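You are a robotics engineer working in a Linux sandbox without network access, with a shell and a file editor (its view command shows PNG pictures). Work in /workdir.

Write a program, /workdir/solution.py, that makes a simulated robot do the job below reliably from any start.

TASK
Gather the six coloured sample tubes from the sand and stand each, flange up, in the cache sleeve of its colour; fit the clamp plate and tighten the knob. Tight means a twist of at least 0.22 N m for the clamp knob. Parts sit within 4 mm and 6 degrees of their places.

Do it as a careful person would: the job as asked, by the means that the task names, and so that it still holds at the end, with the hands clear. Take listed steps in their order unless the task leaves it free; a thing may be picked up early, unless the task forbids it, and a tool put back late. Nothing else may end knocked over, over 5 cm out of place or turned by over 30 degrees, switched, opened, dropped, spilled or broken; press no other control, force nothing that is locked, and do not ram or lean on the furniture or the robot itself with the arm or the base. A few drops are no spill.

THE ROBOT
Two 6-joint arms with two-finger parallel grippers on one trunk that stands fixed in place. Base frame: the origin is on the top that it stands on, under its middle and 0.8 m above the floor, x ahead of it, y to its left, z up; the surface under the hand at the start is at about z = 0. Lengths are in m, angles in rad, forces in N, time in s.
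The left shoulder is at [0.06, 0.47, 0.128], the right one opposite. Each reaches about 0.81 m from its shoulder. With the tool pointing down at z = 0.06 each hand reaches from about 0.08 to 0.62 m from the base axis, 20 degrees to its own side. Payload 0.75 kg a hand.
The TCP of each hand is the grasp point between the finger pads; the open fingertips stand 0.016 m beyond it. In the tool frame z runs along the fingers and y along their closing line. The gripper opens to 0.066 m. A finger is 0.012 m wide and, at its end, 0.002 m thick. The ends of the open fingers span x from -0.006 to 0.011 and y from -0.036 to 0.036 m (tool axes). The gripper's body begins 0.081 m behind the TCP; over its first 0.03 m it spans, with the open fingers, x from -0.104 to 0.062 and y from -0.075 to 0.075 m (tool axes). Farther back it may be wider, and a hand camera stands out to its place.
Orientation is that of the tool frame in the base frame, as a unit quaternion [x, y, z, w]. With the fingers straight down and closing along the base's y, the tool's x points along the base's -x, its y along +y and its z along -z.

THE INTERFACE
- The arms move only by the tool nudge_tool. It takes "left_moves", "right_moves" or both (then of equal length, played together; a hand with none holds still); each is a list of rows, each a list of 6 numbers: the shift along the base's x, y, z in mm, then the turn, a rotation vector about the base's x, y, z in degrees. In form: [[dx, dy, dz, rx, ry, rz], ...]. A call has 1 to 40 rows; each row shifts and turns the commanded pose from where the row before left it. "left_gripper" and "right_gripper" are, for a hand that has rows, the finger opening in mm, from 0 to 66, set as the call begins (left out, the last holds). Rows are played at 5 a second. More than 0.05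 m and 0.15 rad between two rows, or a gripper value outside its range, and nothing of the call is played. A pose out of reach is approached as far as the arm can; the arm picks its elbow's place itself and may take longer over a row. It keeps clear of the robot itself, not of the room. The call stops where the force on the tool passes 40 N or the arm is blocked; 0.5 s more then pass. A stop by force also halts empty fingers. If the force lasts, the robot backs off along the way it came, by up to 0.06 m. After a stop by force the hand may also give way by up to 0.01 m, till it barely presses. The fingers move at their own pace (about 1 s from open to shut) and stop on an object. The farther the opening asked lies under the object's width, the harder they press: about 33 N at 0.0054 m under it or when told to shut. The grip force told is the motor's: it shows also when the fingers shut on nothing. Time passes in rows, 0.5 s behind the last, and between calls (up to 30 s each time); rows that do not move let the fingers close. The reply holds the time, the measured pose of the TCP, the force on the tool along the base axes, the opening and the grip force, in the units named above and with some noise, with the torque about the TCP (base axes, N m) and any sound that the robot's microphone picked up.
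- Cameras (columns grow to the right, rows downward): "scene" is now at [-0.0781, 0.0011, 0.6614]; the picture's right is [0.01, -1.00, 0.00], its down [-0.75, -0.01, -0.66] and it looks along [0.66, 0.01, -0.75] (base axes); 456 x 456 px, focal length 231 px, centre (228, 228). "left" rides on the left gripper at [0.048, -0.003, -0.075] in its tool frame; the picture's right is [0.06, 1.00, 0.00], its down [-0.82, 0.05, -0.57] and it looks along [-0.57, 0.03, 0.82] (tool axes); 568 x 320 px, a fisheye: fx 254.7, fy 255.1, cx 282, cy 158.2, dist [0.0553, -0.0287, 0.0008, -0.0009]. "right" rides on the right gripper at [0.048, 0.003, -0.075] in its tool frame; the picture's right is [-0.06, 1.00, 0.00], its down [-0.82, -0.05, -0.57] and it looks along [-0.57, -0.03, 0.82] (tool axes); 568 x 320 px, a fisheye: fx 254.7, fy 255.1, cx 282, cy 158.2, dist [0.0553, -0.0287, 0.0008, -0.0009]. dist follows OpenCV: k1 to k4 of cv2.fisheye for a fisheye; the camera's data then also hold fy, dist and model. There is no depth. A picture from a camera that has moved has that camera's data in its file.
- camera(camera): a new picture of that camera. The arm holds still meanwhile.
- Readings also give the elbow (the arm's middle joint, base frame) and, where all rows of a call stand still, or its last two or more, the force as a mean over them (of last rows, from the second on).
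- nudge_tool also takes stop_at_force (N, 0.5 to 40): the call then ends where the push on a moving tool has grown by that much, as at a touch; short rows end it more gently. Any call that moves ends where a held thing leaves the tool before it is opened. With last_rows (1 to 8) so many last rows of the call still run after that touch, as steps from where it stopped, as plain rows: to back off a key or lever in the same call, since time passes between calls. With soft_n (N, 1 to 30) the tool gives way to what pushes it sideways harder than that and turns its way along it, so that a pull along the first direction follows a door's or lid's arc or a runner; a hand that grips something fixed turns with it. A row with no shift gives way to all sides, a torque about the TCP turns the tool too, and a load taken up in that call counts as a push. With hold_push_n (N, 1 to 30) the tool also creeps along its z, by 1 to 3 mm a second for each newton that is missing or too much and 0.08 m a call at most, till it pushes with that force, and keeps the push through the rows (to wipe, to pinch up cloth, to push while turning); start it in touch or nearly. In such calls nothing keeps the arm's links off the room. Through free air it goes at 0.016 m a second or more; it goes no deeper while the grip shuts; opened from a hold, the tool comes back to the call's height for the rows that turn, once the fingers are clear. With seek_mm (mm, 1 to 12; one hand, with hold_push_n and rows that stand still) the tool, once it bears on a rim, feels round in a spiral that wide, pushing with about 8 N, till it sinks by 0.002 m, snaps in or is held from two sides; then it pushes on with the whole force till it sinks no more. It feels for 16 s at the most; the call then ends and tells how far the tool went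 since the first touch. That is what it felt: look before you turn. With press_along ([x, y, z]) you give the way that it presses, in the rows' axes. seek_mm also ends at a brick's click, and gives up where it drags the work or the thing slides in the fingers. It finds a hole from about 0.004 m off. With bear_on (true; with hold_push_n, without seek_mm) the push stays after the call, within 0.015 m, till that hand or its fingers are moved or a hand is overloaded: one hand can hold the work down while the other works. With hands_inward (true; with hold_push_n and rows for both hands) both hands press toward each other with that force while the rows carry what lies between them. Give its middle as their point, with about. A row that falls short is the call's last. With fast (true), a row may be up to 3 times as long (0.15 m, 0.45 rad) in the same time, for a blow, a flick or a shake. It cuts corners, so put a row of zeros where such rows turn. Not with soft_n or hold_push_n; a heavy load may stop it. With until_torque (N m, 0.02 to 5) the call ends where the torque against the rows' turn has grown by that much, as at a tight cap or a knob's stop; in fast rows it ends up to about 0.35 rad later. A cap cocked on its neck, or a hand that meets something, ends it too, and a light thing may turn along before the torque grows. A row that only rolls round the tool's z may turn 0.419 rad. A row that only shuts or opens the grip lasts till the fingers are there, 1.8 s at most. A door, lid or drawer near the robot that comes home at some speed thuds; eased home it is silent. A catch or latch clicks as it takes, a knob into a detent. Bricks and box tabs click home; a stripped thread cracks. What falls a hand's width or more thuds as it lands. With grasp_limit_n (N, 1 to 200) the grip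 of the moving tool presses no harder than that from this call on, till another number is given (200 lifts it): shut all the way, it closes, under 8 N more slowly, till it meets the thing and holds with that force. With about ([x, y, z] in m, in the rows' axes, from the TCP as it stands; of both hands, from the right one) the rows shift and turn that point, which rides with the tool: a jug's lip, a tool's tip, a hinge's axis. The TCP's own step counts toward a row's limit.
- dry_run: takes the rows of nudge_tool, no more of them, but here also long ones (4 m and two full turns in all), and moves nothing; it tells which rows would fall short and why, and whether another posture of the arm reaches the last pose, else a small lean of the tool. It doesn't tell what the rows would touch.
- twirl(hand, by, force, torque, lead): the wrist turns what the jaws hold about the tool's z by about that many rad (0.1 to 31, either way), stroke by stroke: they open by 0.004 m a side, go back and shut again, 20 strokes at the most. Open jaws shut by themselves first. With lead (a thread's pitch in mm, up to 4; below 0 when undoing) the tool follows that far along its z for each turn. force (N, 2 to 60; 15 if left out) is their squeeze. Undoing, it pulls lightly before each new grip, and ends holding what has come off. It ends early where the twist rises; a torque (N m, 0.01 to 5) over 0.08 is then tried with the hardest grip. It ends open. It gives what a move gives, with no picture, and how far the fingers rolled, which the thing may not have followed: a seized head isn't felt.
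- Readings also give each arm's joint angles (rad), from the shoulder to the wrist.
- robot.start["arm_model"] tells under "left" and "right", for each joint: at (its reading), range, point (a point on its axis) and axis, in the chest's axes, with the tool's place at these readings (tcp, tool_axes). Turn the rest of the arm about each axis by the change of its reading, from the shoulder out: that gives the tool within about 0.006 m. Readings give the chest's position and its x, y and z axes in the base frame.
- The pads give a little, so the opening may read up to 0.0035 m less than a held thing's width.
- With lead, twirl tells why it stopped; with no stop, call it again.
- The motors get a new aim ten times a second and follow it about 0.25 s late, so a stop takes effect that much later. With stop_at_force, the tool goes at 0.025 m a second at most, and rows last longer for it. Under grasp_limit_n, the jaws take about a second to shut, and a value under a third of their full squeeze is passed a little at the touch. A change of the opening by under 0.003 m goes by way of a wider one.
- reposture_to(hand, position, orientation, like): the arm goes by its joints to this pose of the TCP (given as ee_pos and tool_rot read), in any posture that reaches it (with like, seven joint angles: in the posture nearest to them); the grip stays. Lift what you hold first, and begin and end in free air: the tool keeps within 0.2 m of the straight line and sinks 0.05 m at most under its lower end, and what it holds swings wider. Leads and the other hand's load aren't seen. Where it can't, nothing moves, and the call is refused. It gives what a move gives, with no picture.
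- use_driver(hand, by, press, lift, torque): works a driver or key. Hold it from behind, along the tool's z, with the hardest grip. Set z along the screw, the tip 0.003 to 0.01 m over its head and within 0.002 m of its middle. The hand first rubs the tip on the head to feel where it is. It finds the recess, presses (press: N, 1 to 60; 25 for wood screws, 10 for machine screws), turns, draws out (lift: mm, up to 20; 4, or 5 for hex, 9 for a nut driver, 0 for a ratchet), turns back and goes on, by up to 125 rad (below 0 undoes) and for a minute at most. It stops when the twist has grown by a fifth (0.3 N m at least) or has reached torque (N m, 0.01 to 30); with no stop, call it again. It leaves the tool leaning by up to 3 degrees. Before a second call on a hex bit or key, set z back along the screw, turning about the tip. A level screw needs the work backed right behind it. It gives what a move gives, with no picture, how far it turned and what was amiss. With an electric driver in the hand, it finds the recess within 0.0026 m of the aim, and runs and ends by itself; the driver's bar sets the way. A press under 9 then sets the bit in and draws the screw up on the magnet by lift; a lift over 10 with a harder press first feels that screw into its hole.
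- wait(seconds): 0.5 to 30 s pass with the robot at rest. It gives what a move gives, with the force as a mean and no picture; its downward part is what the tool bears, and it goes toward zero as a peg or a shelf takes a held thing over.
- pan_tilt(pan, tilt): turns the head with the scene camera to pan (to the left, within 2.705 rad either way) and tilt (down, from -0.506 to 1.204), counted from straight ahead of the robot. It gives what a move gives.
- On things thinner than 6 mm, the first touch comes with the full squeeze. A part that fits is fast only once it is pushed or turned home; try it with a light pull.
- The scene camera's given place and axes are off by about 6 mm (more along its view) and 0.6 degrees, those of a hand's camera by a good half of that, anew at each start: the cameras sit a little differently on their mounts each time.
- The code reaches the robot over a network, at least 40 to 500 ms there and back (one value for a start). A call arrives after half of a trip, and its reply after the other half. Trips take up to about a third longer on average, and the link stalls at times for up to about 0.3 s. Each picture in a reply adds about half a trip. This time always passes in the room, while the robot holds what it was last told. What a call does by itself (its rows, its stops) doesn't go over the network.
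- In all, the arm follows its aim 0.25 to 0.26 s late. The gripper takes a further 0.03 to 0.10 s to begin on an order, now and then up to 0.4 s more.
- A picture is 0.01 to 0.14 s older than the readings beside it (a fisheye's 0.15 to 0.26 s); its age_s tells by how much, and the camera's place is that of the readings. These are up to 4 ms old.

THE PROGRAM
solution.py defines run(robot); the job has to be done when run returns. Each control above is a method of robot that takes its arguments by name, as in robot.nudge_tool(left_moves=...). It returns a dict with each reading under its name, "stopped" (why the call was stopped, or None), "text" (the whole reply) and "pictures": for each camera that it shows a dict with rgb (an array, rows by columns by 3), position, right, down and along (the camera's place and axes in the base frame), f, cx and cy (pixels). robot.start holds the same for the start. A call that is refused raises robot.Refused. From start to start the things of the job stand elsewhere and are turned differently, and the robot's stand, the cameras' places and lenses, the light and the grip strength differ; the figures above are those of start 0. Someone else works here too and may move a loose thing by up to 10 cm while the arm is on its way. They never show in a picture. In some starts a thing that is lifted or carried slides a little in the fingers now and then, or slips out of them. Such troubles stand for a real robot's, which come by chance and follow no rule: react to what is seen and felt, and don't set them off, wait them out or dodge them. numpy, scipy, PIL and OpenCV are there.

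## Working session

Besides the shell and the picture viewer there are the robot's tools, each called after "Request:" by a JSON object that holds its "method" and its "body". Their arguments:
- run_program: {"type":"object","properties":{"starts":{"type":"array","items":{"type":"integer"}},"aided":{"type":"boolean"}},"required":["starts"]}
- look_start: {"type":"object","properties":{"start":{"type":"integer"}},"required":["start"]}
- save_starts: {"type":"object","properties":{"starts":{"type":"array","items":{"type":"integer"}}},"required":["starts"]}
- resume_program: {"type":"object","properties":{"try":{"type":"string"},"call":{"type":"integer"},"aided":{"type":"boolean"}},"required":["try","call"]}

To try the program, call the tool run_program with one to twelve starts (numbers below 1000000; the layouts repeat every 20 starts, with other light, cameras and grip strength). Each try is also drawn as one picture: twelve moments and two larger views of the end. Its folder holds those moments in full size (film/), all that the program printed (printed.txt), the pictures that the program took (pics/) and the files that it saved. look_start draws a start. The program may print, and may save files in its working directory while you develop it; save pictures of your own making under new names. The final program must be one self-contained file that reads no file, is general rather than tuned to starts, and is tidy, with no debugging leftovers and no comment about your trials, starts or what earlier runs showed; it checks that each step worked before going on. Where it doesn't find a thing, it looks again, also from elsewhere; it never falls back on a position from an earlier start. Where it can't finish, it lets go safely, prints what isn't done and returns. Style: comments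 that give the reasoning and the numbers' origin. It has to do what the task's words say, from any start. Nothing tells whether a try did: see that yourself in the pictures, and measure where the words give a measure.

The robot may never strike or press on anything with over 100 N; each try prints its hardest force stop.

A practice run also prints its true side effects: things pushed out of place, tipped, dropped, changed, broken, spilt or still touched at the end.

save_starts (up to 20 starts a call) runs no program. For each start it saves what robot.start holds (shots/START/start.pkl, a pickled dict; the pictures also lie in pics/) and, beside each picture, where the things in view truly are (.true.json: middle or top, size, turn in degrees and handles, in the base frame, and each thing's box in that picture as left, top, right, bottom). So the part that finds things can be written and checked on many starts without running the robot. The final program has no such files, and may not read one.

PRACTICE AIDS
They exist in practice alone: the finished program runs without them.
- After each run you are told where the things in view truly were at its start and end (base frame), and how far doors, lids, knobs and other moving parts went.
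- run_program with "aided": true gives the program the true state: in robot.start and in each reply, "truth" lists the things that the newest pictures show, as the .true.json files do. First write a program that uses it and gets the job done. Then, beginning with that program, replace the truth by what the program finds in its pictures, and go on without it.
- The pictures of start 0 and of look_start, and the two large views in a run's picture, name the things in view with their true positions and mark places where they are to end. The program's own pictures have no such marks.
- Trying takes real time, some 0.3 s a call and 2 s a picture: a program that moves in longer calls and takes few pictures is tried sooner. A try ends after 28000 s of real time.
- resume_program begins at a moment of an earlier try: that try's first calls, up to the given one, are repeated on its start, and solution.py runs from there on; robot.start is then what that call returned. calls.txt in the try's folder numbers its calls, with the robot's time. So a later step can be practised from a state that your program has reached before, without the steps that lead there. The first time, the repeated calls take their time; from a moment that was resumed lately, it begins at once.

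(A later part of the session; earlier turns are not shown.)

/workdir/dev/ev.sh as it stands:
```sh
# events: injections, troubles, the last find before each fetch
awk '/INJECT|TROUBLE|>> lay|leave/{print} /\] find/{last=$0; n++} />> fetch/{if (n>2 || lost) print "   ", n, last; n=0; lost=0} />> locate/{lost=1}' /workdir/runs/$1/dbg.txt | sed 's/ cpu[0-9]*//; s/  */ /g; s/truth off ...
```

Request:
{"method": "run_program", "body": {"starts": [20,21,22,23,24,25,26,27,28,29,30,33], "aided": true}}

```text
start 20: the program ran to its end; ended at 1815 s after 594 calls; force stops 0; side effects: none; picture: runs/024_start20/film.png
truly, at the start (base frame, m): red sample tube middle [0.262, -0.039, 0.016], turned 0.0 degrees; yellow sample tube middle [0.464, -0.33, 0.016], turned 72.0 degrees; green sample tube middle [0.28, 0.184, 0.016], turned -168.0 degrees; blue sample tube middle [0.419, -0.215, 0.016], turned 84.0 degrees; orange sample tube middle [0.369, -0.079, 0.016], turned 36.0 degrees; purple sample tube middle [0.456, 0.32, 0.016], turned -66.0 degrees; clamp plate middle [0.459, 0.182, 0.054], turned -90.0 degrees; clamp knob middle [0.377, 0.102, 0.042], turned -90.0 degrees; crust crumb middle [0.304, -0.079, 0.004], turned 0.0 degrees; crust crumb middle [0.322, 0.27, 0.003], turned 74.0 degrees; crust crumb middle [0.309, 0.232, 0.004], turned 4.0 degrees; crust crumb middle [0.353, 0.21, 0.004], turned -29.0 degrees; crust crumb middle [0.353, 0.283, 0.002], turned 10.0 degrees; crust crumb middle [0.307, -0.035, 0.004], turned -38.0 degrees; crust crumb middle [0.334, -0.152, 0.004], turned 28.0 degrees; crust crumb middle [0.316, 0.312, 0.004], turned -1.0 degrees
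truly, at the end (base frame, m): red sample tube middle [0.4, 0.016, 0.127], turned 90.0 degrees; yellow sample tube middle [0.488, -0.037, 0.127], turned -171.0 degrees; green sample tube middle [0.519, 0.015, 0.127], turned 5.0 degrees; orange sample tube middle [0.429, -0.038, 0.128], turned 173.0 degrees; purple sample tube middle [0.429, 0.066, 0.127], turned -18.0 degrees; clamp plate middle [0.459, 0.014, 0.235], turned -126.0 degrees; clamp knob middle [0.459, 0.015, 0.257], turned -179.0 degrees; tube cap middle [0.284, -0.548, 0.195], turned -80.0 degrees; near front castor brake middle [0.346, 0.486, 0.115], turned to -0.0 degrees (shut 0.0, open 22.0); pebble middle [0.267, 0.393, 0.004], turned -64.0 degrees; tube cap middle [0.284, -0.614, 0.195], turned -105.0 degrees; near front castor fork middle [0.399, 0.525, 0.117], turned to 0.0 degrees (shut 0.0, open 360.0); pebble middle [0.289, 0.407, 0.008], turned -62.0 degrees; pebble middle [0.27, 0.427, 0.006], turned -56.0 degrees; sample tube middle [0.284, -0.548, 0.103], turned -80.0 degrees; speckled stone middle [0.329, 0.431, 0.017], turned -60.0 degrees
truly, parts that move: near front castor brake turns from 0 (shut) to 22 (open) degrees: -0 at the start, -0 to -0 on the way, -0 at the end; near front castor fork turns from 0 (shut) to 360 (open) degrees: 0 at the start, 0 to 0 on the way, 0 at the end; near front castor wheel turns from 0 (shut) to 360 (open) degrees: -0 at the start, -0 to -0 on the way, -0 at the end
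Done: the tubes stand in their sleeves, the plate is on, the knob took about 0.37 N m.

start 21: the program ran to its end; ended at 1835 s after 575 calls; force stops 0; side effects: none; picture: runs/024_start21/film.png
truly, at the start (base frame, m): red sample tube middle [0.212, -0.089, 0.016], turned 0.0 degrees; yellow sample tube middle [0.414, -0.38, 0.016], turned 72.0 degrees; green sample tube middle [0.23, 0.134, 0.016], turned -168.0 degrees; blue sample tube middle [0.369, -0.265, 0.016], turned 84.0 degrees; orange sample tube middle [0.319, -0.129, 0.016], turned 36.0 degrees; purple sample tube middle [0.406, 0.27, 0.016], turned -66.0 degrees; clamp plate middle [0.409, 0.132, 0.054], turned -90.0 degrees; clamp knob middle [0.327, 0.052, 0.042], turned -90.0 degrees; crust crumb middle [0.303, 0.16, 0.004], turned -29.0 degrees; crust crumb middle [0.288, 0.107, 0.004], turned -90.0 degrees; crust crumb middle [0.259, 0.182, 0.004], turned 4.0 degrees; crust crumb middle [0.266, 0.093, 0.004], turned -83.0 degrees; crust crumb middle [0.303, 0.233, 0.002], turned 10.0 degrees; crust crumb middle [0.272, 0.22, 0.003], turned 74.0 degrees; sample cache middle [0.4, 0.021, 0.134], turned -90.0 degrees; crust crumb middle [0.201, 0.148, 0.004], turned -1.0 degrees
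truly, at the end (base frame, m): red sample tube middle [0.35, -0.034, 0.127], turned 74.0 degrees; yellow sample tube middle [0.439, -0.086, 0.127], turned -155.0 degrees; green sample tube middle [0.469, -0.036, 0.127], turned -1.0 degrees; blue sample tube middle [0.439, 0.016, 0.127], turned -1.0 degrees; orange sample tube middle [0.38, -0.087, 0.128], turned 174.0 degrees; purple sample tube middle [0.379, 0.018, 0.127], turned 1.0 degrees; clamp plate middle [0.409, -0.036, 0.235], turned -130.0 degrees; clamp knob middle [0.409, -0.035, 0.257], turned -143.0 degrees; near front castor brake middle [0.296, 0.436, 0.115], turned to -0.0 degrees (shut 0.0, open 22.0); near front castor fork middle [0.349, 0.475, 0.117], turned to 0.0 degrees (shut 0.0, open 360.0); near front castor wheel middle [0.324, 0.456, 0.06], turned to -0.0 degrees (shut 0.0, open 360.0); tube cap middle [0.234, -0.598, 0.195], turned -80.0 degrees; speckled stone middle [0.279, 0.381, 0.017], turned -60.0 degrees; pebble middle [0.239, 0.357, 0.008], turned -62.0 degrees; crust crumb middle [0.314, -0.312, 0.003], turned -87.0 degrees; crust crumb middle [0.335, -0.291, 0.001], turned 26.0 degrees
truly, parts that move: near front castor brake turns from 0 (shut) to 22 (open) degrees: -0 at the start, -0 to -0 on the way, -0 at the end; near front castor fork turns from 0 (shut) to 360 (open) degrees: 0 at the start, 0 to 0 on the way, 0 at the end; near front castor wheel turns from 0 (shut) to 360 (open) degrees: -0 at the start, -0 to -0 on the way, -0 at the end
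Looking again: the purple tube does not go into its sleeve.
Done: the tubes stand in their sleeves, the plate is on, the knob took about 0.39 N m.

start 22: the program ran to its end; ended at 4465 s after 1078 calls; force stops 0; side effects: flat pebble was pushed out of place; picture: runs/024_start22/film.png
truly, at the start (base frame, m): red sample tube middle [0.262, -0.089, 0.016], turned 0.0 degrees; yellow sample tube middle [0.464, -0.38, 0.016], turned 72.0 degrees; green sample tube middle [0.28, 0.134, 0.016], turned -168.0 degrees; blue sample tube middle [0.419, -0.265, 0.016], turned 84.0 degrees; orange sample tube middle [0.369, -0.129, 0.016], turned 36.0 degrees; purple sample tube middle [0.456, 0.27, 0.016], turned -66.0 degrees; clamp plate middle [0.459, 0.132, 0.054], turned -90.0 degrees; clamp knob middle [0.377, 0.052, 0.042], turned -90.0 degrees; crust crumb middle [0.304, -0.129, 0.004], turned 0.0 degrees; crust crumb middle [0.338, 0.107, 0.004], turned -90.0 degrees; crust crumb middle [0.316, 0.093, 0.004], turned -83.0 degrees; crust crumb middle [0.353, 0.16, 0.004], turned -29.0 degrees; crust crumb middle [0.334, -0.202, 0.004], turned 28.0 degrees; crust crumb middle [0.307, -0.085, 0.004], turned -38.0 degrees; crust crumb middle [0.309, 0.182, 0.004], turned 4.0 degrees; crust crumb middle [0.389, 0.112, 0.003], turned 42.0 degrees
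truly, at the end (base frame, m): red sample tube middle [0.433, -0.051, 0.127], turned 17.0 degrees; yellow sample tube middle [0.445, -0.155, 0.128], turned 156.0 degrees; green sample tube middle [0.504, -0.147, 0.127], turned -48.0 degrees; blue sample tube middle [0.526, -0.092, 0.127], turned -73.0 degrees; orange sample tube middle [0.409, -0.107, 0.127], turned 122.0 degrees; purple sample tube middle [0.491, -0.045, 0.127], turned -44.0 degrees; clamp plate middle [0.468, -0.1, 0.235], turned -116.0 degrees; clamp knob middle [0.468, -0.099, 0.257], turned 120.0 degrees; near front castor brake middle [0.346, 0.436, 0.115], turned to -0.0 degrees (shut 0.0, open 22.0); near front castor fork middle [0.399, 0.475, 0.117], turned to 0.0 degrees (shut 0.0, open 360.0); tube cap middle [0.284, -0.598, 0.195], turned -80.0 degrees; pebble middle [0.267, 0.343, 0.004], turned -64.0 degrees; pebble middle [0.289, 0.357, 0.008], turned -62.0 degrees; pebble middle [0.27, 0.377, 0.006], turned -56.0 degrees; near front castor wheel middle [0.374, 0.456, 0.06], turned to -0.0 degrees (shut 0.0, open 360.0); speckled stone middle [0.329, 0.381, 0.017], turned -60.0 degrees
truly, parts that move: near front castor brake turns from 0 (shut) to 22 (open) degrees: -0 at the start, -0 to -0 on the way, -0 at the end; near front castor fork turns from 0 (shut) to 360 (open) degrees: 0 at the start, 0 to 0 on the way, 0 at the end; near front castor wheel turns from 0 (shut) to 360 (open) degrees: -0 at the start, -0 to -0 on the way, -0 at the end
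Looking again: the knob is not seen on the stud.
Looking again: the knob is not where it was.
Looking again: the knob is not where it was.
Looking again: the knob is not where it was.
Looking again: the knob is not where it was.
Looking again: the knob is not where it was.
Looking again: the knob is not where it was.
Looking again: the knob is not where it was.
Looking again: the knob is not where it was.
Looking again: the knob is not where it was.
Looking again: no hand can take the knob.
Looking again: the knob is not where it was.
Looking again: the knob is not where it was.
Looking again: the knob is not where it was.
Looking again: the knob is not where it was.
Looking again: the knob is not where it was.
Looking again: the knob is not where it was.
Looking again: the knob is not where it was.
Looking again: the knob is not where it was.
Looking again: the knob was not found.
Looking again: the knob is not where it was.
Not done: the knob is not in its place; the knob is not tight.

start 23: the program ran to its end; ended at 1767 s after 570 calls; force stops 0; side effects: none; picture: runs/024_start23/film.png
truly, at the start (base frame, m): red sample tube middle [0.262, -0.039, 0.016], turned 0.0 degrees; yellow sample tube middle [0.464, -0.33, 0.016], turned 72.0 degrees; green sample tube middle [0.28, 0.184, 0.016], turned -168.0 degrees; blue sample tube middle [0.419, -0.215, 0.016], turned 84.0 degrees; orange sample tube middle [0.369, -0.079, 0.016], turned 36.0 degrees; purple sample tube middle [0.456, 0.32, 0.016], turned -66.0 degrees; clamp plate middle [0.459, 0.182, 0.054], turned -90.0 degrees; clamp knob middle [0.377, 0.102, 0.042], turned -90.0 degrees; crust crumb middle [0.307, -0.035, 0.004], turned -38.0 degrees; crust crumb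 middle [0.304, -0.079, 0.004], turned 0.0 degrees; sample cache middle [0.45, 0.071, 0.134], turned -90.0 degrees; crust crumb middle [0.334, -0.152, 0.004], turned 28.0 degrees; crust crumb middle [0.323, 0.041, 0.003], turned -72.0 degrees; crust crumb middle [0.368, 0.052, 0.003], turned -78.0 degrees; crust crumb middle [0.377, -0.16, 0.003], turned 70.0 degrees; crust crumb middle [0.269, -0.163, 0.004], turned -37.0 degrees
truly, at the end (base frame, m): red sample tube middle [0.4, 0.015, 0.127], turned 86.0 degrees; yellow sample tube middle [0.49, -0.037, 0.127], turned -157.0 degrees; green sample tube middle [0.52, 0.014, 0.127], turned 1.0 degrees; orange sample tube middle [0.429, -0.037, 0.128], turned -179.0 degrees; purple sample tube middle [0.43, 0.066, 0.127], turned -2.0 degrees; clamp plate middle [0.459, 0.015, 0.235], turned -140.0 degrees; clamp knob middle [0.459, 0.014, 0.257], turned -167.0 degrees; tube cap middle [0.284, -0.548, 0.195], turned -80.0 degrees; near front castor brake middle [0.346, 0.486, 0.115], turned to -0.0 degrees (shut 0.0, open 22.0); near front castor fork middle [0.399, 0.525, 0.117], turned to 0.0 degrees (shut 0.0, open 360.0); tube cap middle [0.284, -0.614, 0.195], turned -105.0 degrees; pebble middle [0.267, 0.393, 0.004], turned -64.0 degrees; pebble middle [0.289, 0.407, 0.008], turned -62.0 degrees; speckled stone middle [0.329, 0.431, 0.017], turned -60.0 degrees; pebble middle [0.27, 0.427, 0.006], turned -56.0 degrees; sample tube middle [0.284, -0.548, 0.103], turned -80.0 degrees
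truly, parts that move: near front castor brake turns from 0 (shut) to 22 (open) degrees: -0 at the start, -0 to -0 on the way, -0 at the end; near front castor fork turns from 0 (shut) to 360 (open) degrees: 0 at the start, 0 to 0 on the way, 0 at the end; near front castor wheel turns from 0 (shut) to 360 (open) degrees: -0 at the start, -0 to -0 on the way, -0 at the end
Done: the tubes stand in their sleeves, the plate is on, the knob took about 0.38 N m.

start 24: the program ran to its end; ended at 1682 s after 516 calls; force stops 0; side effects: none; picture: runs/024_start24/film.png
truly, at the start (base frame, m): red sample tube middle [0.212, -0.089, 0.016], turned 0.0 degrees; yellow sample tube middle [0.414, -0.38, 0.016], turned 72.0 degrees; green sample tube middle [0.23, 0.134, 0.016], turned -168.0 degrees; blue sample tube middle [0.369, -0.265, 0.016], turned 84.0 degrees; orange sample tube middle [0.319, -0.129, 0.016], turned 36.0 degrees; purple sample tube middle [0.406, 0.27, 0.016], turned -66.0 degrees; clamp plate middle [0.409, 0.132, 0.054], turned -90.0 degrees; clamp knob middle [0.327, 0.052, 0.042], turned -90.0 degrees; crust crumb middle [0.303, 0.16, 0.004], turned -29.0 degrees; crust crumb middle [0.311, -0.194, 0.003], turned -60.0 degrees; crust crumb middle [0.259, 0.182, 0.004], turned 4.0 degrees; crust crumb middle [0.339, 0.112, 0.003], turned 42.0 degrees; crust crumb middle [0.288, 0.107, 0.004], turned -90.0 degrees; crust crumb middle [0.303, 0.233, 0.002], turned 10.0 degrees; crust crumb middle [0.272, 0.22, 0.003], turned 74.0 degrees; crust crumb middle [0.327, -0.21, 0.003], turned 70.0 degrees
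truly, at the end (base frame, m): red sample tube middle [0.35, -0.033, 0.127], turned 76.0 degrees; yellow sample tube middle [0.44, -0.085, 0.127], turned 170.0 degrees; green sample tube middle [0.47, -0.034, 0.127], turned 2.0 degrees; blue sample tube middle [0.44, 0.017, 0.127], turned -3.0 degrees; orange sample tube middle [0.379, -0.086, 0.128], turned 164.0 degrees; purple sample tube middle [0.38, 0.017, 0.127], turned -32.0 degrees; clamp plate middle [0.411, -0.035, 0.235], turned -120.0 degrees; clamp knob middle [0.41, -0.034, 0.257], turned -145.0 degrees; near front castor brake middle [0.296, 0.436, 0.115], turned to -0.0 degrees (shut 0.0, open 22.0); near front castor fork middle [0.349, 0.475, 0.117], turned to 0.0 degrees (shut 0.0, open 360.0); near front castor wheel middle [0.324, 0.456, 0.06], turned to -0.0 degrees (shut 0.0, open 360.0); tube cap middle [0.234, -0.598, 0.195], turned -80.0 degrees; speckled stone middle [0.279, 0.381, 0.017], turned -60.0 degrees; pebble middle [0.239, 0.357, 0.008], turned -62.0 degrees; pebble middle [0.217, 0.343, 0.004], turned -64.0 degrees; pebble middle [0.22, 0.377, 0.006], turned -56.0 degrees
truly, parts that move: near front castor brake turns from 0 (shut) to 22 (open) degrees: -0 at the start, -0 to -0 on the way, -0 at the end; near front castor fork turns from 0 (shut) to 360 (open) degrees: 0 at the start, 0 to 0 on the way, 0 at the end; near front castor wheel turns from 0 (shut) to 360 (open) degrees: -0 at the start, -0 to -0 on the way, -0 at the end
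Done: the tubes stand in their sleeves, the plate is on, the knob took about 0.37 N m.

start 25: the program ran to its end; ended at 1739 s after 551 calls; force stops 0; side effects: none; picture: runs/024_start25/film.png
truly, at the start (base frame, m): red sample tube middle [0.262, -0.089, 0.016], turned 0.0 degrees; yellow sample tube middle [0.464, -0.38, 0.016], turned 72.0 degrees; green sample tube middle [0.28, 0.134, 0.016], turned -168.0 degrees; blue sample tube middle [0.419, -0.265, 0.016], turned 84.0 degrees; orange sample tube middle [0.369, -0.129, 0.016], turned 36.0 degrees; purple sample tube middle [0.456, 0.27, 0.016], turned -66.0 degrees; clamp plate middle [0.459, 0.132, 0.054], turned -90.0 degrees; clamp knob middle [0.377, 0.052, 0.042], turned -90.0 degrees; crust crumb middle [0.309, 0.182, 0.004], turned 4.0 degrees; crust crumb middle [0.307, -0.085, 0.004], turned -38.0 degrees; crust crumb middle [0.304, -0.129, 0.004], turned 0.0 degrees; crust crumb middle [0.322, 0.22, 0.003], turned 74.0 degrees; crust crumb middle [0.353, 0.16, 0.004], turned -29.0 degrees; sample cache middle [0.45, 0.021, 0.134], turned -90.0 degrees; crust crumb middle [0.251, 0.147, 0.004], turned -1.0 degrees; crust crumb middle [0.353, 0.233, 0.002], turned 10.0 degrees
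truly, at the end (base frame, m): red sample tube middle [0.402, -0.035, 0.127], turned 66.0 degrees; yellow sample tube middle [0.489, -0.093, 0.127], turned -137.0 degrees; green sample tube middle [0.521, -0.043, 0.127], turned 10.0 degrees; blue sample tube middle [0.495, 0.01, 0.127], turned -57.0 degrees; orange sample tube middle [0.429, -0.09, 0.128], turned 173.0 degrees; purple sample tube middle [0.434, 0.014, 0.127], turned 11.0 degrees; clamp plate middle [0.461, -0.039, 0.235], turned -157.0 degrees; clamp knob middle [0.462, -0.039, 0.257], turned 174.0 degrees; near front castor brake middle [0.346, 0.436, 0.115], turned to -0.0 degrees (shut 0.0, open 22.0); near front castor fork middle [0.399, 0.475, 0.117], turned to 0.0 degrees (shut 0.0, open 360.0); tube cap middle [0.284, -0.598, 0.195], turned -80.0 degrees; near front castor wheel middle [0.374, 0.456, 0.06], turned to -0.0 degrees (shut 0.0, open 360.0); pebble middle [0.267, 0.343, 0.004], turned -64.0 degrees; pebble middle [0.289, 0.357, 0.008], turned -62.0 degrees; pebble middle [0.27, 0.377, 0.006], turned -56.0 degrees; speckled stone middle [0.329, 0.381, 0.017], turned -60.0 degrees
truly, parts that move: near front castor brake turns from 0 (shut) to 22 (open) degrees: -0 at the start, -0 to -0 on the way, -0 at the end; near front castor fork turns from 0 (shut) to 360 (open) degrees: 0 at the start, 0 to 0 on the way, 0 at the end; near front castor wheel turns from 0 (shut) to 360 (open) degrees: -0 at the start, -0 to -0 on the way, -0 at the end
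Done: the tubes stand in their sleeves, the plate is on, the knob took about 0.28 N m.

start 26: the program ran to its end; ended at 1911 s after 590 calls; force stops 0; side effects: none; picture: runs/024_start26/film.png
truly, at the start (base frame, m): red sample tube middle [0.262, -0.039, 0.016], turned 0.0 degrees; yellow sample tube middle [0.464, -0.33, 0.016], turned 72.0 degrees; green sample tube middle [0.28, 0.184, 0.016], turned -168.0 degrees; blue sample tube middle [0.419, -0.215, 0.016], turned 84.0 degrees; orange sample tube middle [0.369, -0.079, 0.016], turned 36.0 degrees; purple sample tube middle [0.456, 0.32, 0.016], turned -66.0 degrees; clamp plate middle [0.459, 0.182, 0.054], turned -90.0 degrees; clamp knob middle [0.377, 0.102, 0.042], turned -90.0 degrees; crust crumb middle [0.353, 0.283, 0.002], turned 10.0 degrees; crust crumb middle [0.322, 0.27, 0.003], turned 74.0 degrees; near front castor brake middle [0.346, 0.486, 0.115], turned to -0.0 degrees (shut 0.0, open 22.0); crust crumb middle [0.316, 0.312, 0.004], turned -1.0 degrees; crust crumb middle [0.353, 0.211, 0.004], turned -29.0 degrees; crust crumb middle [0.315, 0.325, 0.004], turned -28.0 degrees; crust crumb middle [0.309, 0.233, 0.004], turned 4.0 degrees; crust crumb middle [0.295, 0.336, 0.004], turned -31.0 degrees
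truly, at the end (base frame, m): red sample tube middle [0.399, 0.016, 0.127], turned 86.0 degrees; yellow sample tube middle [0.49, -0.036, 0.127], turned -129.0 degrees; green sample tube middle [0.518, 0.016, 0.127], turned 2.0 degrees; orange sample tube middle [0.429, -0.036, 0.128], turned 85.0 degrees; purple sample tube middle [0.428, 0.067, 0.127], turned -19.0 degrees; clamp plate middle [0.459, 0.015, 0.235], turned -110.0 degrees; clamp knob middle [0.459, 0.015, 0.257], turned -170.0 degrees; tube cap middle [0.284, -0.548, 0.195], turned -80.0 degrees; near front castor brake middle [0.346, 0.486, 0.115], turned to -0.0 degrees (shut 0.0, open 22.0); pebble middle [0.267, 0.393, 0.004], turned -64.0 degrees; near front castor fork middle [0.399, 0.525, 0.117], turned to 0.0 degrees (shut 0.0, open 360.0); pebble middle [0.289, 0.408, 0.008], turned -62.0 degrees; pebble middle [0.246, 0.413, 0.005], turned -47.0 degrees; pebble middle [0.27, 0.427, 0.006], turned -56.0 degrees; sample tube middle [0.284, -0.548, 0.103], turned -80.0 degrees; speckled stone middle [0.329, 0.431, 0.017], turned -60.0 degrees
truly, parts that move: near front castor brake turns from 0 (shut) to 22 (open) degrees: -0 at the start, -0 to -0 on the way, -0 at the end; near front castor fork turns from 0 (shut) to 360 (open) degrees: 0 at the start, 0 to 0 on the way, 0 at the end
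Done: the tubes stand in their sleeves, the plate is on, the knob took about 0.42 N m.

start 27: the program ran to its end; ended at 3028 s after 802 calls; force stops 0; side effects: flat pebble was pushed out of place; pebble was pushed out of place; picture: runs/024_start27/film.png
truly, at the start (base frame, m): red sample tube middle [0.212, -0.089, 0.016], turned 0.0 degrees; yellow sample tube middle [0.414, -0.38, 0.016], turned 72.0 degrees; green sample tube middle [0.23, 0.134, 0.016], turned -168.0 degrees; blue sample tube middle [0.369, -0.265, 0.016], turned 84.0 degrees; orange sample tube middle [0.319, -0.129, 0.016], turned 36.0 degrees; purple sample tube middle [0.406, 0.27, 0.016], turned -66.0 degrees; clamp plate middle [0.409, 0.132, 0.054], turned -90.0 degrees; clamp knob middle [0.327, 0.052, 0.042], turned -90.0 degrees; sample cache middle [0.4, 0.021, 0.134], turned -90.0 degrees; crust crumb middle [0.327, -0.21, 0.003], turned 70.0 degrees; crust crumb middle [0.254, -0.129, 0.004], turned 0.0 degrees; crust crumb middle [0.284, -0.202, 0.004], turned 28.0 degrees; flat pebble middle [0.429, -0.16, 0.008], turned -107.0 degrees; crust crumb middle [0.257, -0.085, 0.004], turned -38.0 degrees; crust crumb middle [0.294, -0.046, 0.003], turned -38.0 degrees; crust crumb middle [0.303, 0.16, 0.004], turned -29.0 degrees
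truly, at the end (base frame, m): red sample tube middle [0.386, -0.051, 0.127], turned 12.0 degrees; yellow sample tube middle [0.388, -0.155, 0.127], turned -161.0 degrees; green sample tube middle [0.448, -0.153, 0.127], turned -59.0 degrees; blue sample tube middle [0.476, -0.101, 0.127], turned -102.0 degrees; orange sample tube middle [0.356, -0.104, 0.128], turned 116.0 degrees; purple sample tube middle [0.444, -0.049, 0.127], turned -80.0 degrees; clamp plate middle [0.416, -0.102, 0.235], turned -179.0 degrees; clamp knob middle [0.416, -0.102, 0.257], turned 146.0 degrees; near front castor brake middle [0.296, 0.436, 0.115], turned to -0.0 degrees (shut 0.0, open 22.0); near front castor fork middle [0.349, 0.475, 0.117], turned to 0.0 degrees (shut 0.0, open 360.0); near front castor wheel middle [0.324, 0.456, 0.06], turned to -0.0 degrees (shut 0.0, open 360.0); tube cap middle [0.234, -0.598, 0.195], turned -80.0 degrees; speckled stone middle [0.279, 0.381, 0.017], turned -60.0 degrees; pebble middle [0.239, 0.357, 0.008], turned -62.0 degrees; pebble middle [0.217, 0.343, 0.004], turned -64.0 degrees; pebble middle [0.22, 0.377, 0.006], turned -56.0 degrees
truly, parts that move: near front castor brake turns from 0 (shut) to 22 (open) degrees: -0 at the start, -0 to -0 on the way, -0 at the end; near front castor fork turns from 0 (shut) to 360 (open) degrees: 0 at the start, 0 to 0 on the way, 0 at the end; near front castor wheel turns from 0 (shut) to 360 (open) degrees: -0 at the start, -0 to -0 on the way, -0 at the end
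Looking again: the knob is not seen on the stud.
Looking again: the knob is not where it was.
Looking again: the knob is not where it was.
Looking again: the knob is not where it was.
Looking again: no room to grasp the knob.
Looking again: the knob is not where it was.
Looking again: the knob is not where it was.
Looking again: the knob is not where it was.
Looking again: the knob is not where it was.
Looking again: the knob is not where it was.
Looking again: the knob is not where it was.
Looking again: the knob is not where it was.
Done: the tubes stand in their sleeves, the plate is on, the knob took about 0.37 N m.

start 28: the program ran to its end; ended at 2013 s after 634 calls; force stops 0; side effects: none; picture: runs/024_start28/film.png
truly, at the start (base frame, m): red sample tube middle [0.262, -0.089, 0.016], turned 0.0 degrees; yellow sample tube middle [0.464, -0.38, 0.016], turned 72.0 degrees; green sample tube middle [0.28, 0.134, 0.016], turned -168.0 degrees; blue sample tube middle [0.419, -0.265, 0.016], turned 84.0 degrees; orange sample tube middle [0.369, -0.129, 0.016], turned 36.0 degrees; purple sample tube middle [0.456, 0.27, 0.016], turned -66.0 degrees; clamp plate middle [0.459, 0.132, 0.054], turned -90.0 degrees; clamp knob middle [0.377, 0.052, 0.042], turned -90.0 degrees; crust crumb middle [0.338, 0.107, 0.004], turned -90.0 degrees; crust crumb middle [0.353, 0.161, 0.004], turned -29.0 degrees; crust crumb middle [0.304, -0.129, 0.004], turned 0.0 degrees; crust crumb middle [0.316, 0.093, 0.004], turned -83.0 degrees; crust crumb middle [0.309, 0.183, 0.004], turned 4.0 degrees; crust crumb middle [0.334, -0.202, 0.004], turned 28.0 degrees; crust crumb middle [0.307, -0.085, 0.004], turned -38.0 degrees; crust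 crumb middle [0.251, 0.148, 0.004], turned -1.0 degrees
truly, at the end (base frame, m): red sample tube middle [0.4, -0.036, 0.127], turned 107.0 degrees; yellow sample tube middle [0.488, -0.089, 0.127], turned -155.0 degrees; green sample tube middle [0.519, -0.039, 0.127], turned -9.0 degrees; blue sample tube middle [0.491, 0.014, 0.127], turned 96.0 degrees; orange sample tube middle [0.428, -0.088, 0.128], turned 174.0 degrees; purple sample tube middle [0.432, 0.015, 0.127], turned -10.0 degrees; clamp plate middle [0.461, -0.038, 0.235], turned -143.0 degrees; clamp knob middle [0.46, -0.037, 0.257], turned 176.0 degrees; near front castor brake middle [0.346, 0.436, 0.115], turned to -0.0 degrees (shut 0.0, open 22.0); near front castor fork middle [0.399, 0.475, 0.117], turned to 0.0 degrees (shut 0.0, open 360.0); tube cap middle [0.284, -0.598, 0.195], turned -80.0 degrees; pebble middle [0.267, 0.343, 0.004], turned -64.0 degrees; near front castor wheel middle [0.374, 0.456, 0.06], turned to -0.0 degrees (shut 0.0, open 360.0); pebble middle [0.289, 0.358, 0.008], turned -62.0 degrees; pebble middle [0.27, 0.377, 0.006], turned -56.0 degrees; speckled stone middle [0.329, 0.381, 0.017], turned -60.0 degrees
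truly, parts that move: near front castor brake turns from 0 (shut) to 22 (open) degrees: -0 at the start, -0 to -0 on the way, -0 at the end; near front castor fork turns from 0 (shut) to 360 (open) degrees: 0 at the start, 0 to 0 on the way, 0 at the end; near front castor wheel turns from 0 (shut) to 360 (open) degrees: -0 at the start, -0 to -0 on the way, -0 at the end
Looking again: the left arm did not get there: stopped in row 11 (left hand): the held thing left the tool; the commanded pose is now the measured one.
Looking again: the left arm did not get there: stopped in row 11 (left hand): the held thing left the tool; the commanded pose is now the measured one.
Done: the tubes stand in their sleeves, the plate is on, the knob took about 0.42 N m.

start 29: the program ran to its end; ended at 4834 s after 1101 calls; force stops 0; side effects: none; picture: runs/024_start29/film.png
truly, at the start (base frame, m): red sample tube middle [0.212, -0.089, 0.016], turned 0.0 degrees; yellow sample tube middle [0.414, -0.38, 0.016], turned 72.0 degrees; green sample tube middle [0.23, 0.134, 0.016], turned -168.0 degrees; blue sample tube middle [0.369, -0.265, 0.016], turned 84.0 degrees; orange sample tube middle [0.319, -0.129, 0.016], turned 36.0 degrees; purple sample tube middle [0.406, 0.27, 0.016], turned -66.0 degrees; clamp plate middle [0.409, 0.132, 0.054], turned -90.0 degrees; clamp knob middle [0.327, 0.052, 0.042], turned -90.0 degrees; sample cache middle [0.4, 0.021, 0.134], turned -90.0 degrees; crust crumb middle [0.294, -0.046, 0.003], turned -38.0 degrees; crust crumb middle [0.257, -0.085, 0.004], turned -38.0 degrees; crust crumb middle [0.254, -0.129, 0.004], turned 0.0 degrees; crust crumb middle [0.311, -0.194, 0.003], turned -60.0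 degrees; flat pebble middle [0.429, -0.16, 0.008], turned -107.0 degrees; crust crumb middle [0.327, -0.21, 0.003], turned 70.0 degrees; crust crumb middle [0.284, -0.202, 0.004], turned 28.0 degrees
truly, at the end (base frame, m): red sample tube middle [0.388, -0.047, 0.127], turned 17.0 degrees; yellow sample tube middle [0.395, -0.152, 0.127], turned 101.0 degrees; green sample tube middle [0.453, -0.147, 0.127], turned -56.0 degrees; blue sample tube middle [0.481, -0.093, 0.127], turned -59.0 degrees; orange sample tube middle [0.362, -0.102, 0.128], turned 110.0 degrees; purple sample tube middle [0.448, -0.044, 0.127], turned -80.0 degrees; clamp plate middle [0.42, -0.098, 0.235], turned -177.0 degrees; clamp knob middle [0.421, -0.098, 0.257], turned 167.0 degrees; near front castor brake middle [0.296, 0.436, 0.115], turned to -0.0 degrees (shut 0.0, open 22.0); near front castor fork middle [0.349, 0.475, 0.117], turned to 0.0 degrees (shut 0.0, open 360.0); near front castor wheel middle [0.324, 0.456, 0.06], turned to -0.0 degrees (shut 0.0, open 360.0); tube cap middle [0.234, -0.598, 0.195], turned -80.0 degrees; speckled stone middle [0.279, 0.381, 0.017], turned -60.0 degrees; pebble middle [0.239, 0.357, 0.008], turned -62.0 degrees; pebble middle [0.217, 0.343, 0.004], turned -64.0 degrees; pebble middle [0.22, 0.377, 0.006], turned -56.0 degrees
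truly, parts that move: near front castor brake turns from 0 (shut) to 22 (open) degrees: -0 at the start, -0 to -0 on the way, -0 at the end; near front castor fork turns from 0 (shut) to 360 (open) degrees: 0 at the start, 0 to 0 on the way, 0 at the end; near front castor wheel turns from 0 (shut) to 360 (open) degrees: -0 at the start, -0 to -0 on the way, -0 at the end
Looking again: the knob is not seen on the stud.
Looking again: the knob is not where it was.
Looking again: the knob is not where it was.
Looking again: the knob is not where it was.
Looking again: the knob is not where it was.
Looking again: the knob is not where it was.
Looking again: the knob is not where it was.
Looking again: the knob is not where it was.
Looking again: the right arm did not get there: None.
Looking again: no hand can take the knob.
Looking again: the knob is not where it was.
Looking again: the knob is not where it was.
Looking again: the knob is not where it was.
Looking again: the knob is not where it was.
Looking again: the knob was not found.
Looking again: the knob is not where it was.
Looking again: the knob is not where it was.
Looking again: the knob is not where it was.
Looking again: the knob is not where it was.
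Done: the tubes stand in their sleeves, the plate is on, the knob took about 0.31 N m.

start 30: the program ran to its end; ended at 1767 s after 549 calls; force stops 0; side effects: none; picture: runs/024_start30/film.png
truly, at the start (base frame, m): red sample tube middle [0.262, -0.089, 0.016], turned 0.0 degrees; yellow sample tube middle [0.464, -0.38, 0.016], turned 72.0 degrees; green sample tube middle [0.28, 0.134, 0.016], turned -168.0 degrees; blue sample tube middle [0.419, -0.265, 0.016], turned 84.0 degrees; orange sample tube middle [0.369, -0.129, 0.016], turned 36.0 degrees; purple sample tube middle [0.456, 0.27, 0.016], turned -66.0 degrees; clamp plate middle [0.459, 0.132, 0.054], turned -90.0 degrees; clamp knob middle [0.377, 0.052, 0.042], turned -90.0 degrees; crust crumb middle [0.304, -0.129, 0.004], turned 0.0 degrees; crust crumb middle [0.334, -0.202, 0.004], turned 28.0 degrees; crust crumb middle [0.307, -0.085, 0.004], turned -38.0 degrees; crust crumb middle [0.269, -0.213, 0.004], turned -37.0 degrees; crust crumb middle [0.314, -0.238, 0.003], turned 82.0 degrees; crust crumb middle [0.251, 0.147, 0.004], turned -1.0 degrees; crust crumb middle [0.255, 0.102, 0.003], turned -69.0 degrees; crust crumb middle [0.304, -0.253, 0.003], turned 88.0 degrees
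truly, at the end (base frame, m): red sample tube middle [0.401, -0.034, 0.127], turned 68.0 degrees; yellow sample tube middle [0.49, -0.087, 0.127], turned -172.0 degrees; green sample tube middle [0.52, -0.036, 0.127], turned 14.0 degrees; blue sample tube middle [0.491, 0.017, 0.127], turned -16.0 degrees; orange sample tube middle [0.43, -0.087, 0.128], turned 165.0 degrees; purple sample tube middle [0.43, 0.018, 0.127], turned -10.0 degrees; clamp plate middle [0.461, -0.035, 0.235], turned -154.0 degrees; clamp knob middle [0.46, -0.035, 0.257], turned -166.0 degrees; near front castor brake middle [0.346, 0.436, 0.115], turned to -0.0 degrees (shut 0.0, open 22.0); near front castor fork middle [0.399, 0.475, 0.117], turned to 0.0 degrees (shut 0.0, open 360.0); tube cap middle [0.284, -0.598, 0.195], turned -80.0 degrees; near front castor wheel middle [0.374, 0.456, 0.06], turned to -0.0 degrees (shut 0.0, open 360.0); pebble middle [0.267, 0.343, 0.004], turned -64.0 degrees; pebble middle [0.289, 0.357, 0.008], turned -62.0 degrees; speckled stone middle [0.329, 0.381, 0.017], turned -60.0 degrees; pebble middle [0.27, 0.377, 0.006], turned -56.0 degrees
truly, parts that move: near front castor brake turns from 0 (shut) to 22 (open) degrees: -0 at the start, -0 to -0 on the way, -0 at the end; near front castor fork turns from 0 (shut) to 360 (open) degrees: 0 at the start, 0 to 0 on the way, 0 at the end; near front castor wheel turns from 0 (shut) to 360 (open) degrees: -0 at the start, -0 to -0 on the way, -0 at the end
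Done: the tubes stand in their sleeves, the plate is on, the knob took about 0.43 N m.

start 33: the program ran to its end; ended at 1961 s after 538 calls; force stops 0; side effects: none; picture: runs/024_start33/film.png
truly, at the start (base frame, m): red sample tube middle [0.262, -0.089, 0.016], turned 0.0 degrees; yellow sample tube middle [0.464, -0.38, 0.016], turned 72.0 degrees; green sample tube middle [0.28, 0.134, 0.016], turned -168.0 degrees; blue sample tube middle [0.419, -0.265, 0.016], turned 84.0 degrees; orange sample tube middle [0.369, -0.129, 0.016], turned 36.0 degrees; purple sample tube middle [0.456, 0.27, 0.016], turned -66.0 degrees; clamp plate middle [0.459, 0.132, 0.054], turned -90.0 degrees; clamp knob middle [0.377, 0.052, 0.042], turned -90.0 degrees; crust crumb middle [0.309, 0.182, 0.004], turned 4.0 degrees; crust crumb middle [0.304, -0.129, 0.004], turned 0.0 degrees; crust crumb middle [0.307, -0.085, 0.004], turned -38.0 degrees; crust crumb middle [0.353, 0.16, 0.004], turned -29.0 degrees; crust crumb middle [0.338, 0.107, 0.004], turned -90.0 degrees; crust crumb middle [0.251, 0.147, 0.004], turned -1.0 degrees; crust crumb middle [0.316, 0.093, 0.004], turned -83.0 degrees; crust crumb middle [0.322, 0.22, 0.003], turned 74.0 degrees
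truly, at the end (base frame, m): red sample tube middle [0.406, -0.035, 0.127], turned 67.0 degrees; yellow sample tube middle [0.485, -0.102, 0.128], turned -152.0 degrees; blue sample tube middle [0.505, -0.001, 0.127], turned -23.0 degrees; orange sample tube middle [0.427, -0.091, 0.127], turned 160.0 degrees; purple sample tube middle [0.444, 0.01, 0.127], turned -15.0 degrees; clamp plate middle [0.464, -0.046, 0.235], turned -71.0 degrees; clamp knob middle [0.465, -0.046, 0.257], turned 154.0 degrees; near front castor brake middle [0.346, 0.436, 0.115], turned to -0.0 degrees (shut 0.0, open 22.0); near front castor fork middle [0.399, 0.475, 0.117], turned to 0.0 degrees (shut 0.0, open 360.0); tube cap middle [0.284, -0.598, 0.195], turned -80.0 degrees; pebble middle [0.267, 0.343, 0.004], turned -64.0 degrees; pebble middle [0.289, 0.357, 0.008], turned -62.0 degrees; pebble middle [0.27, 0.377, 0.006], turned -56.0 degrees; near front castor wheel middle [0.374, 0.456, 0.06], turned to -0.0 degrees (shut 0.0, open 360.0); speckled stone middle [0.329, 0.381, 0.017], turned -60.0 degrees; crust crumb middle [0.255, -0.241, 0.004], turned -71.0 degrees
truly, parts that move: near front castor brake turns from 0 (shut) to 22 (open) degrees: -0 at the start, -0 to -0 on the way, -0 at the end; near front castor fork turns from 0 (shut) to 360 (open) degrees: 0 at the start, 0 to 0 on the way, 0 at the end; near front castor wheel turns from 0 (shut) to 360 (open) degrees: -0 at the start, -0 to -0 on the way, -0 at the end
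Done: the tubes stand in their sleeves, the plate is on, the knob took about 0.31 N m.
```

```bash
cd /workdir/dev; for r in 22 27 29 25 33 30; do echo == $r; grep -E "\] stroke|sight_post|TROUBLE" ../runs/024_start$r/dbg.txt | sed 's/ cpu[0-9]*//; s/  */ /g; s/sight_post True \[[^c]*cache/sp/; s/ tilt 0//g; s/ [0-9]*s\]/]/' | awk '/TROUBLE/{t++} t<1 || !s{print} /stroke/{s=1}' | grep -B1 -A1 -E "stroke (right|left) [-0-9]* [-0-9]* True" | cut -c1-215 | tail -12; done
```

```text
== 22
[450] sp [460.8 -37.6] knob [ 0. 0. 245.6] knob [460. -35. 258.] yaw 22.0 plate [460. -36. 235.] yaw -64.0
[476] stroke right 100 -5 True median 0.02 [-3, -1, -2, 18, 6, 11, 2, -11, -9, 1, 7, 7, -5, 2, -9, 1, 5, -1, -3, 2, 9] knob [460. -35. 257.] yaw -81.0
[477] sp [460.6 -37.4] knob [ -0. 0. 245.3] knob [460. -35. 257.] yaw -81.0 plate [461. -36. 235.] yaw -64.0
[503] stroke right 100 -5 True median 0.02 [12, 13, 13, 7, 16, 12, -11, -1, 17, -1, 3, 3, -4, 3, -10, -3, 12, 5, 13, 20, 23] knob [460. -35. 257.] yaw -165.0
[504] sp [460.5 -36.8] knob [ -0. -0. 245.2] knob [460. -35. 257.] yaw -165.0 plate [461. -35. 235.] yaw -64.0
[530] stroke right 100 -5 True median 0.03 [5, 8, 13, 17, 37, 34, 11, -2, 20, -11, 6, -7, 16, -6, 10, 22, 13, 10, 15, 32, 23] knob [466. -48. 257.] yaw 166.0
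[531] sp [465.9 -49. ] knob [ 0. 0. 244.7] knob [466. -48. 257.] yaw 166.0 plate [466. -49. 235.] yaw -75.0
[559] stroke right 100 -5 True median 0.03 [9, 23, 19, 24, 11, -5, 30, -18, 13, 42, -6, -8, 7, 25, -3, 10, 25, 20, 13, 24, 6] knob [471. -72. 257.] yaw 144.0
[560] sp [469.7 -68.4] knob [ 0. 0. 245.1] knob [471. -72. 257.] yaw 144.0 plate [471. -73. 235.] yaw -94.0
[588] stroke right 100 -5 True median 0.05 [20, 5, 20, 20, 21, 13, 2, 14, 17, 0, 34, 34, -1, 5, 12, -2, 9, 10, 12, 1, 2] knob [468. -99. 257.] yaw 120.0
[589] sight_post False [([0.44, 0.14, 0.09], [78.0, 11.0, 1.0])] cache [469.7 -68.4] knob [ 0. 0. 245.1] knob [468. -99. 257.] yaw 120.0 plate [ 468. -100. 235.] yaw -116.0
== 27
[420] sp [406.8 -41.4] knob [ 0. 0. 245.4] knob [409. -35. 258.] yaw -132.0 plate [409. -35. 235.] yaw -120.0
[451] stroke right 115 -15 True median 0.06 [14, 18, 15, 20, 7, 21, 19, 19, 9, 11, 17, -3, -8, -8, -6, 3, -4, 10, 7, 2, 6, 6, 7, 0, 14, 5] knob [409. -35. 258.] yaw 90.0
[452] sp [407.1 -40.7] knob [ 0. 0. 245.6] knob [409. -35. 258.] yaw 90.0 plate [409. -34. 235.] yaw -120.0
[483] stroke right 115 -15 True median 0.06 [-1, 9, 11, 3, 8, 18, 21, 14, 16, 1, 5, 5, -7, -3, -7, -5, 8, -6, 7, -4, -5, 3, 2, 1, 12, 14] knob [409. -34. 257.] yaw -35.0
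[484] sp [406.9 -40.1] knob [ 0. 0. 245.3] knob [409. -34. 257.] yaw -35.0 plate [409. -34. 235.] yaw -120.0
[515] stroke right 115 -15 True median 0.06 [5, 13, 10, -9, 16, 7, 14, 14, -12, 16, 6, -3, -5, 5, 14, 2, 19, 18, 15, 25, 14, 22, 33, 24, 39, 11] knob [409. -34. 257.] yaw -147.0
[516] sp [406.9 -40.3] knob [ 0. 0. 245.] knob [409. -34. 257.] yaw -147.0 plate [410. -34. 235.] yaw -120.0
[548] stroke right 115 -15 True median 0.08 [20, 40, 32, 23, 31, 9, 19, 2, 1, 20, 22, 22, 26, 13, 3, 8, 14, 24, 22, 39, 35, 16, 24, 36, 22, 27] knob [419. -56. 257.] yaw -173.0
[549] sp [412.5 -57.3] knob [ 0. -0. 245.5] knob [419. -56. 257.] yaw -173.0 plate [419. -56. 235.] yaw -142.0
[582] stroke right 115 -15 True median 0.09 [18, 42, 25, 18, -5, 17, 29, 21, 20, 8, 9, 29, 43, 41, -1, 33, 24, 31, 19, 4, 29, 24, 21, 29, 33, 33] knob [416. -93. 257.] yaw 154.0
[583] sight_post False [([0.34, 0.12, 0.0], [52.0, 11.0, 0.0])] cache [412.5 -57.3] knob [ 0. -0. 245.5] knob [416. -93. 257.] yaw 154.0 plate [416. -93. 235.] yaw -173.0
== 29
[445] sp [413.5 -35.2] knob [ -0. 0. 245.5] knob [409. -34. 257.] yaw 60.0 plate [409. -35. 235.] yaw -120.0
[475] stroke right 115 -10 True median 0.08 [17, 16, 14, 15, 13, 15, 14, 2, 22, -5, 2, -5, 8, 5, 0, 4, 15, -2, 11, 9, 9, 11, 7, 10, 10] knob [410. -34. 257.] yaw -60.0
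[476] sp [414.3 -35.3] knob [ -0. -0. 245.1] knob [410. -34. 257.] yaw -60.0 plate [409. -34. 235.] yaw -120.0
[506] stroke right 115 -10 True median 0.09 [2, -6, 22, 16, 22, 28, 24, 42, 28, 20, 14, 10, 1, 41, 23, 9, 10, 29, 9, 16, 25, 24, 23, 30, 43] knob [410. -35. 257.] yaw -130.0
[507] sp [414.8 -36.8] knob [ -0. -0. 245.] knob [410. -35. 257.] yaw -130.0 plate [410. -36. 235.] yaw -122.0
[538] stroke right 115 -10 True median 0.1 [28, 25, 20, 29, 40, 45, 7, 13, -2, 1, -10, -6, -4, 12, 43, 20, 27, 25, 28, 20, 26, 28, 3, 24, 37] knob [420. -52. 257.] yaw -150.0
[539] sp [422.9 -51.9] knob [ 0. -0. 245.1] knob [420. -52. 257.] yaw -150.0 plate [420. -52. 235.] yaw -138.0
[571] stroke right 115 -10 True median 0.1 [2, 24, 29, 37, 20, 28, 15, 20, 13, -9, -6, 17, -9, -1, 13, 4, 9, 7, 17, 15, 15, 7, 9, 16, 16] knob [422. -83. 257.] yaw 179.0
[572] sight_post False [([0.51, 0.18, 0.0], [97.0, 16.0, 0.0])] cache [422.9 -51.9] knob [ 0. -0. 245.1] knob [422. -83. 257.] yaw 179.0 plate [422. -84. 235.] yaw -166.0
== 25
[480] sp [458.7 -35.4] knob [ 0. 0. 245.6] knob [460. -37. 258.] yaw 19.0 plate [460. -38. 235.] yaw -155.0
[507] stroke right 100 -5 True median 0.0 [9, 11, 1, 9, 20, -5, -5, -11, 3, -2, -8, -5, -6, -5, -2, -5, -3, 4, 4, 3, 1] knob [460. -37. 257.] yaw -82.0
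[508] sp [458.1 -35.3] knob [ 0. 0. 245.3] knob [460. -37. 257.] yaw -82.0 plate [460. -37. 235.] yaw -155.0
[534] stroke right 100 -5 True median 0.01 [2, 1, 14, 12, 7, -5, -5, 8, 12, -9, 12, 20, 3, 5, -4, 8, 17, 20, 21, 20, 25] knob [460. -37. 257.] yaw -170.0
[535] sp [458.2 -35. ] knob [ 0. 0. 245.] knob [460. -37. 257.] yaw -170.0 plate [460. -37. 235.] yaw -155.0
[547] stroke right 100 -5 True median 0.01 [24, 4, 14, 18, 16, 27, 34] knob [462. -39. 257.] yaw 174.0
[548] sp [459.7 -37. ] knob [ 0. 0. 244.9] knob [462. -39. 257.] yaw 174.0 plate [461. -39. 235.] yaw -157.0
== 33
[442] sp [463. -41.3] knob [ 0. 0. 245.8] knob [459. -36. 258.] yaw 116.0 plate [459. -36. 235.] yaw -61.0
[468] stroke right 100 -5 True median 0.05 [10, 14, 3, 7, 6, 9, 7, -2, 10, -11, 7, 6, 9, 1, 12, 7, 3, 10, 11, 6, 11] knob [459. -36. 258.] yaw 11.0
[469] sp [462.6 -40.9] knob [ -0. -0. 245.5] knob [459. -36. 258.] yaw 11.0 plate [459. -36. 235.] yaw -61.0
[495] stroke right 100 -5 True median 0.05 [1, 0, 11, 12, 9, 1, -6, -7, -4, 9, 6, -1, -2, 3, 8, 14, 18, 4, 16, 13, 3] knob [459. -36. 257.] yaw -92.0
[496] sp [463.1 -41.6] knob [ 0. -0. 244.9] knob [459. -36. 257.] yaw -92.0 plate [459. -37. 235.] yaw -62.0
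[522] stroke right 100 -5 True median 0.06 [12, 16, 15, 12, 12, 9, 3, 3, 9, 17, 19, 0, 8, 18, 4, 23, 27, 10, 34, 25, 39] knob [459. -37. 257.] yaw 165.0
[523] sp [463.1 -42. ] knob [ -0. 0. 244.8] knob [459. -37. 257.] yaw 165.0 plate [459. -37. 235.] yaw -62.0
[534] stroke right 100 -5 True median 0.07 [-2, 19, 30, 13, 41, 34] knob [465. -46. 257.] yaw 154.0
[535] sp [468.1 -50.6] knob [ 0. 0. 244.7] knob [465. -46. 257.] yaw 154.0 plate [464. -46. 235.] yaw -71.0
== 30
[483] sp [459.2 -32.3] knob [ 0. 0. 245.4] knob [460. -35. 258.] yaw 37.0 plate [460. -35. 235.] yaw -154.0
[509] stroke right 100 -5 True median 0.04 [10, 17, 16, 11, 8, 4, 0, 7, 12, 13, -4, -2, -8, 0, 12, 12, 1, 4, 10, 10, 13] knob [460. -35. 257.] yaw -73.0
[510] sp [459.8 -32.5] knob [ -0. 0. 245.] knob [460. -35. 257.] yaw -73.0 plate [460. -35. 235.] yaw -154.0
[536] stroke right 100 -5 True median 0.04 [5, 11, 11, -5, 19, 10, 4, 0, -8, -3, 5, -3, -4, 8, 3, 17, 22, 16, 43, 35, 61] knob [460. -35. 257.] yaw -165.0
[537] sp [459.4 -32. ] knob [ 0. 0. 244.9] knob [460. -35. 257.] yaw -165.0 plate [461. -35. 235.] yaw -154.0
[545] stroke right 100 -5 True median 0.04 [29, 22, 36] knob [460. -35. 257.] yaw -166.0
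[546] sp [460.1 -32.4] knob [ 0. 0. 244.9] knob [460. -35. 257.] yaw -166.0 plate [461. -35. 235.] yaw -154.0
```

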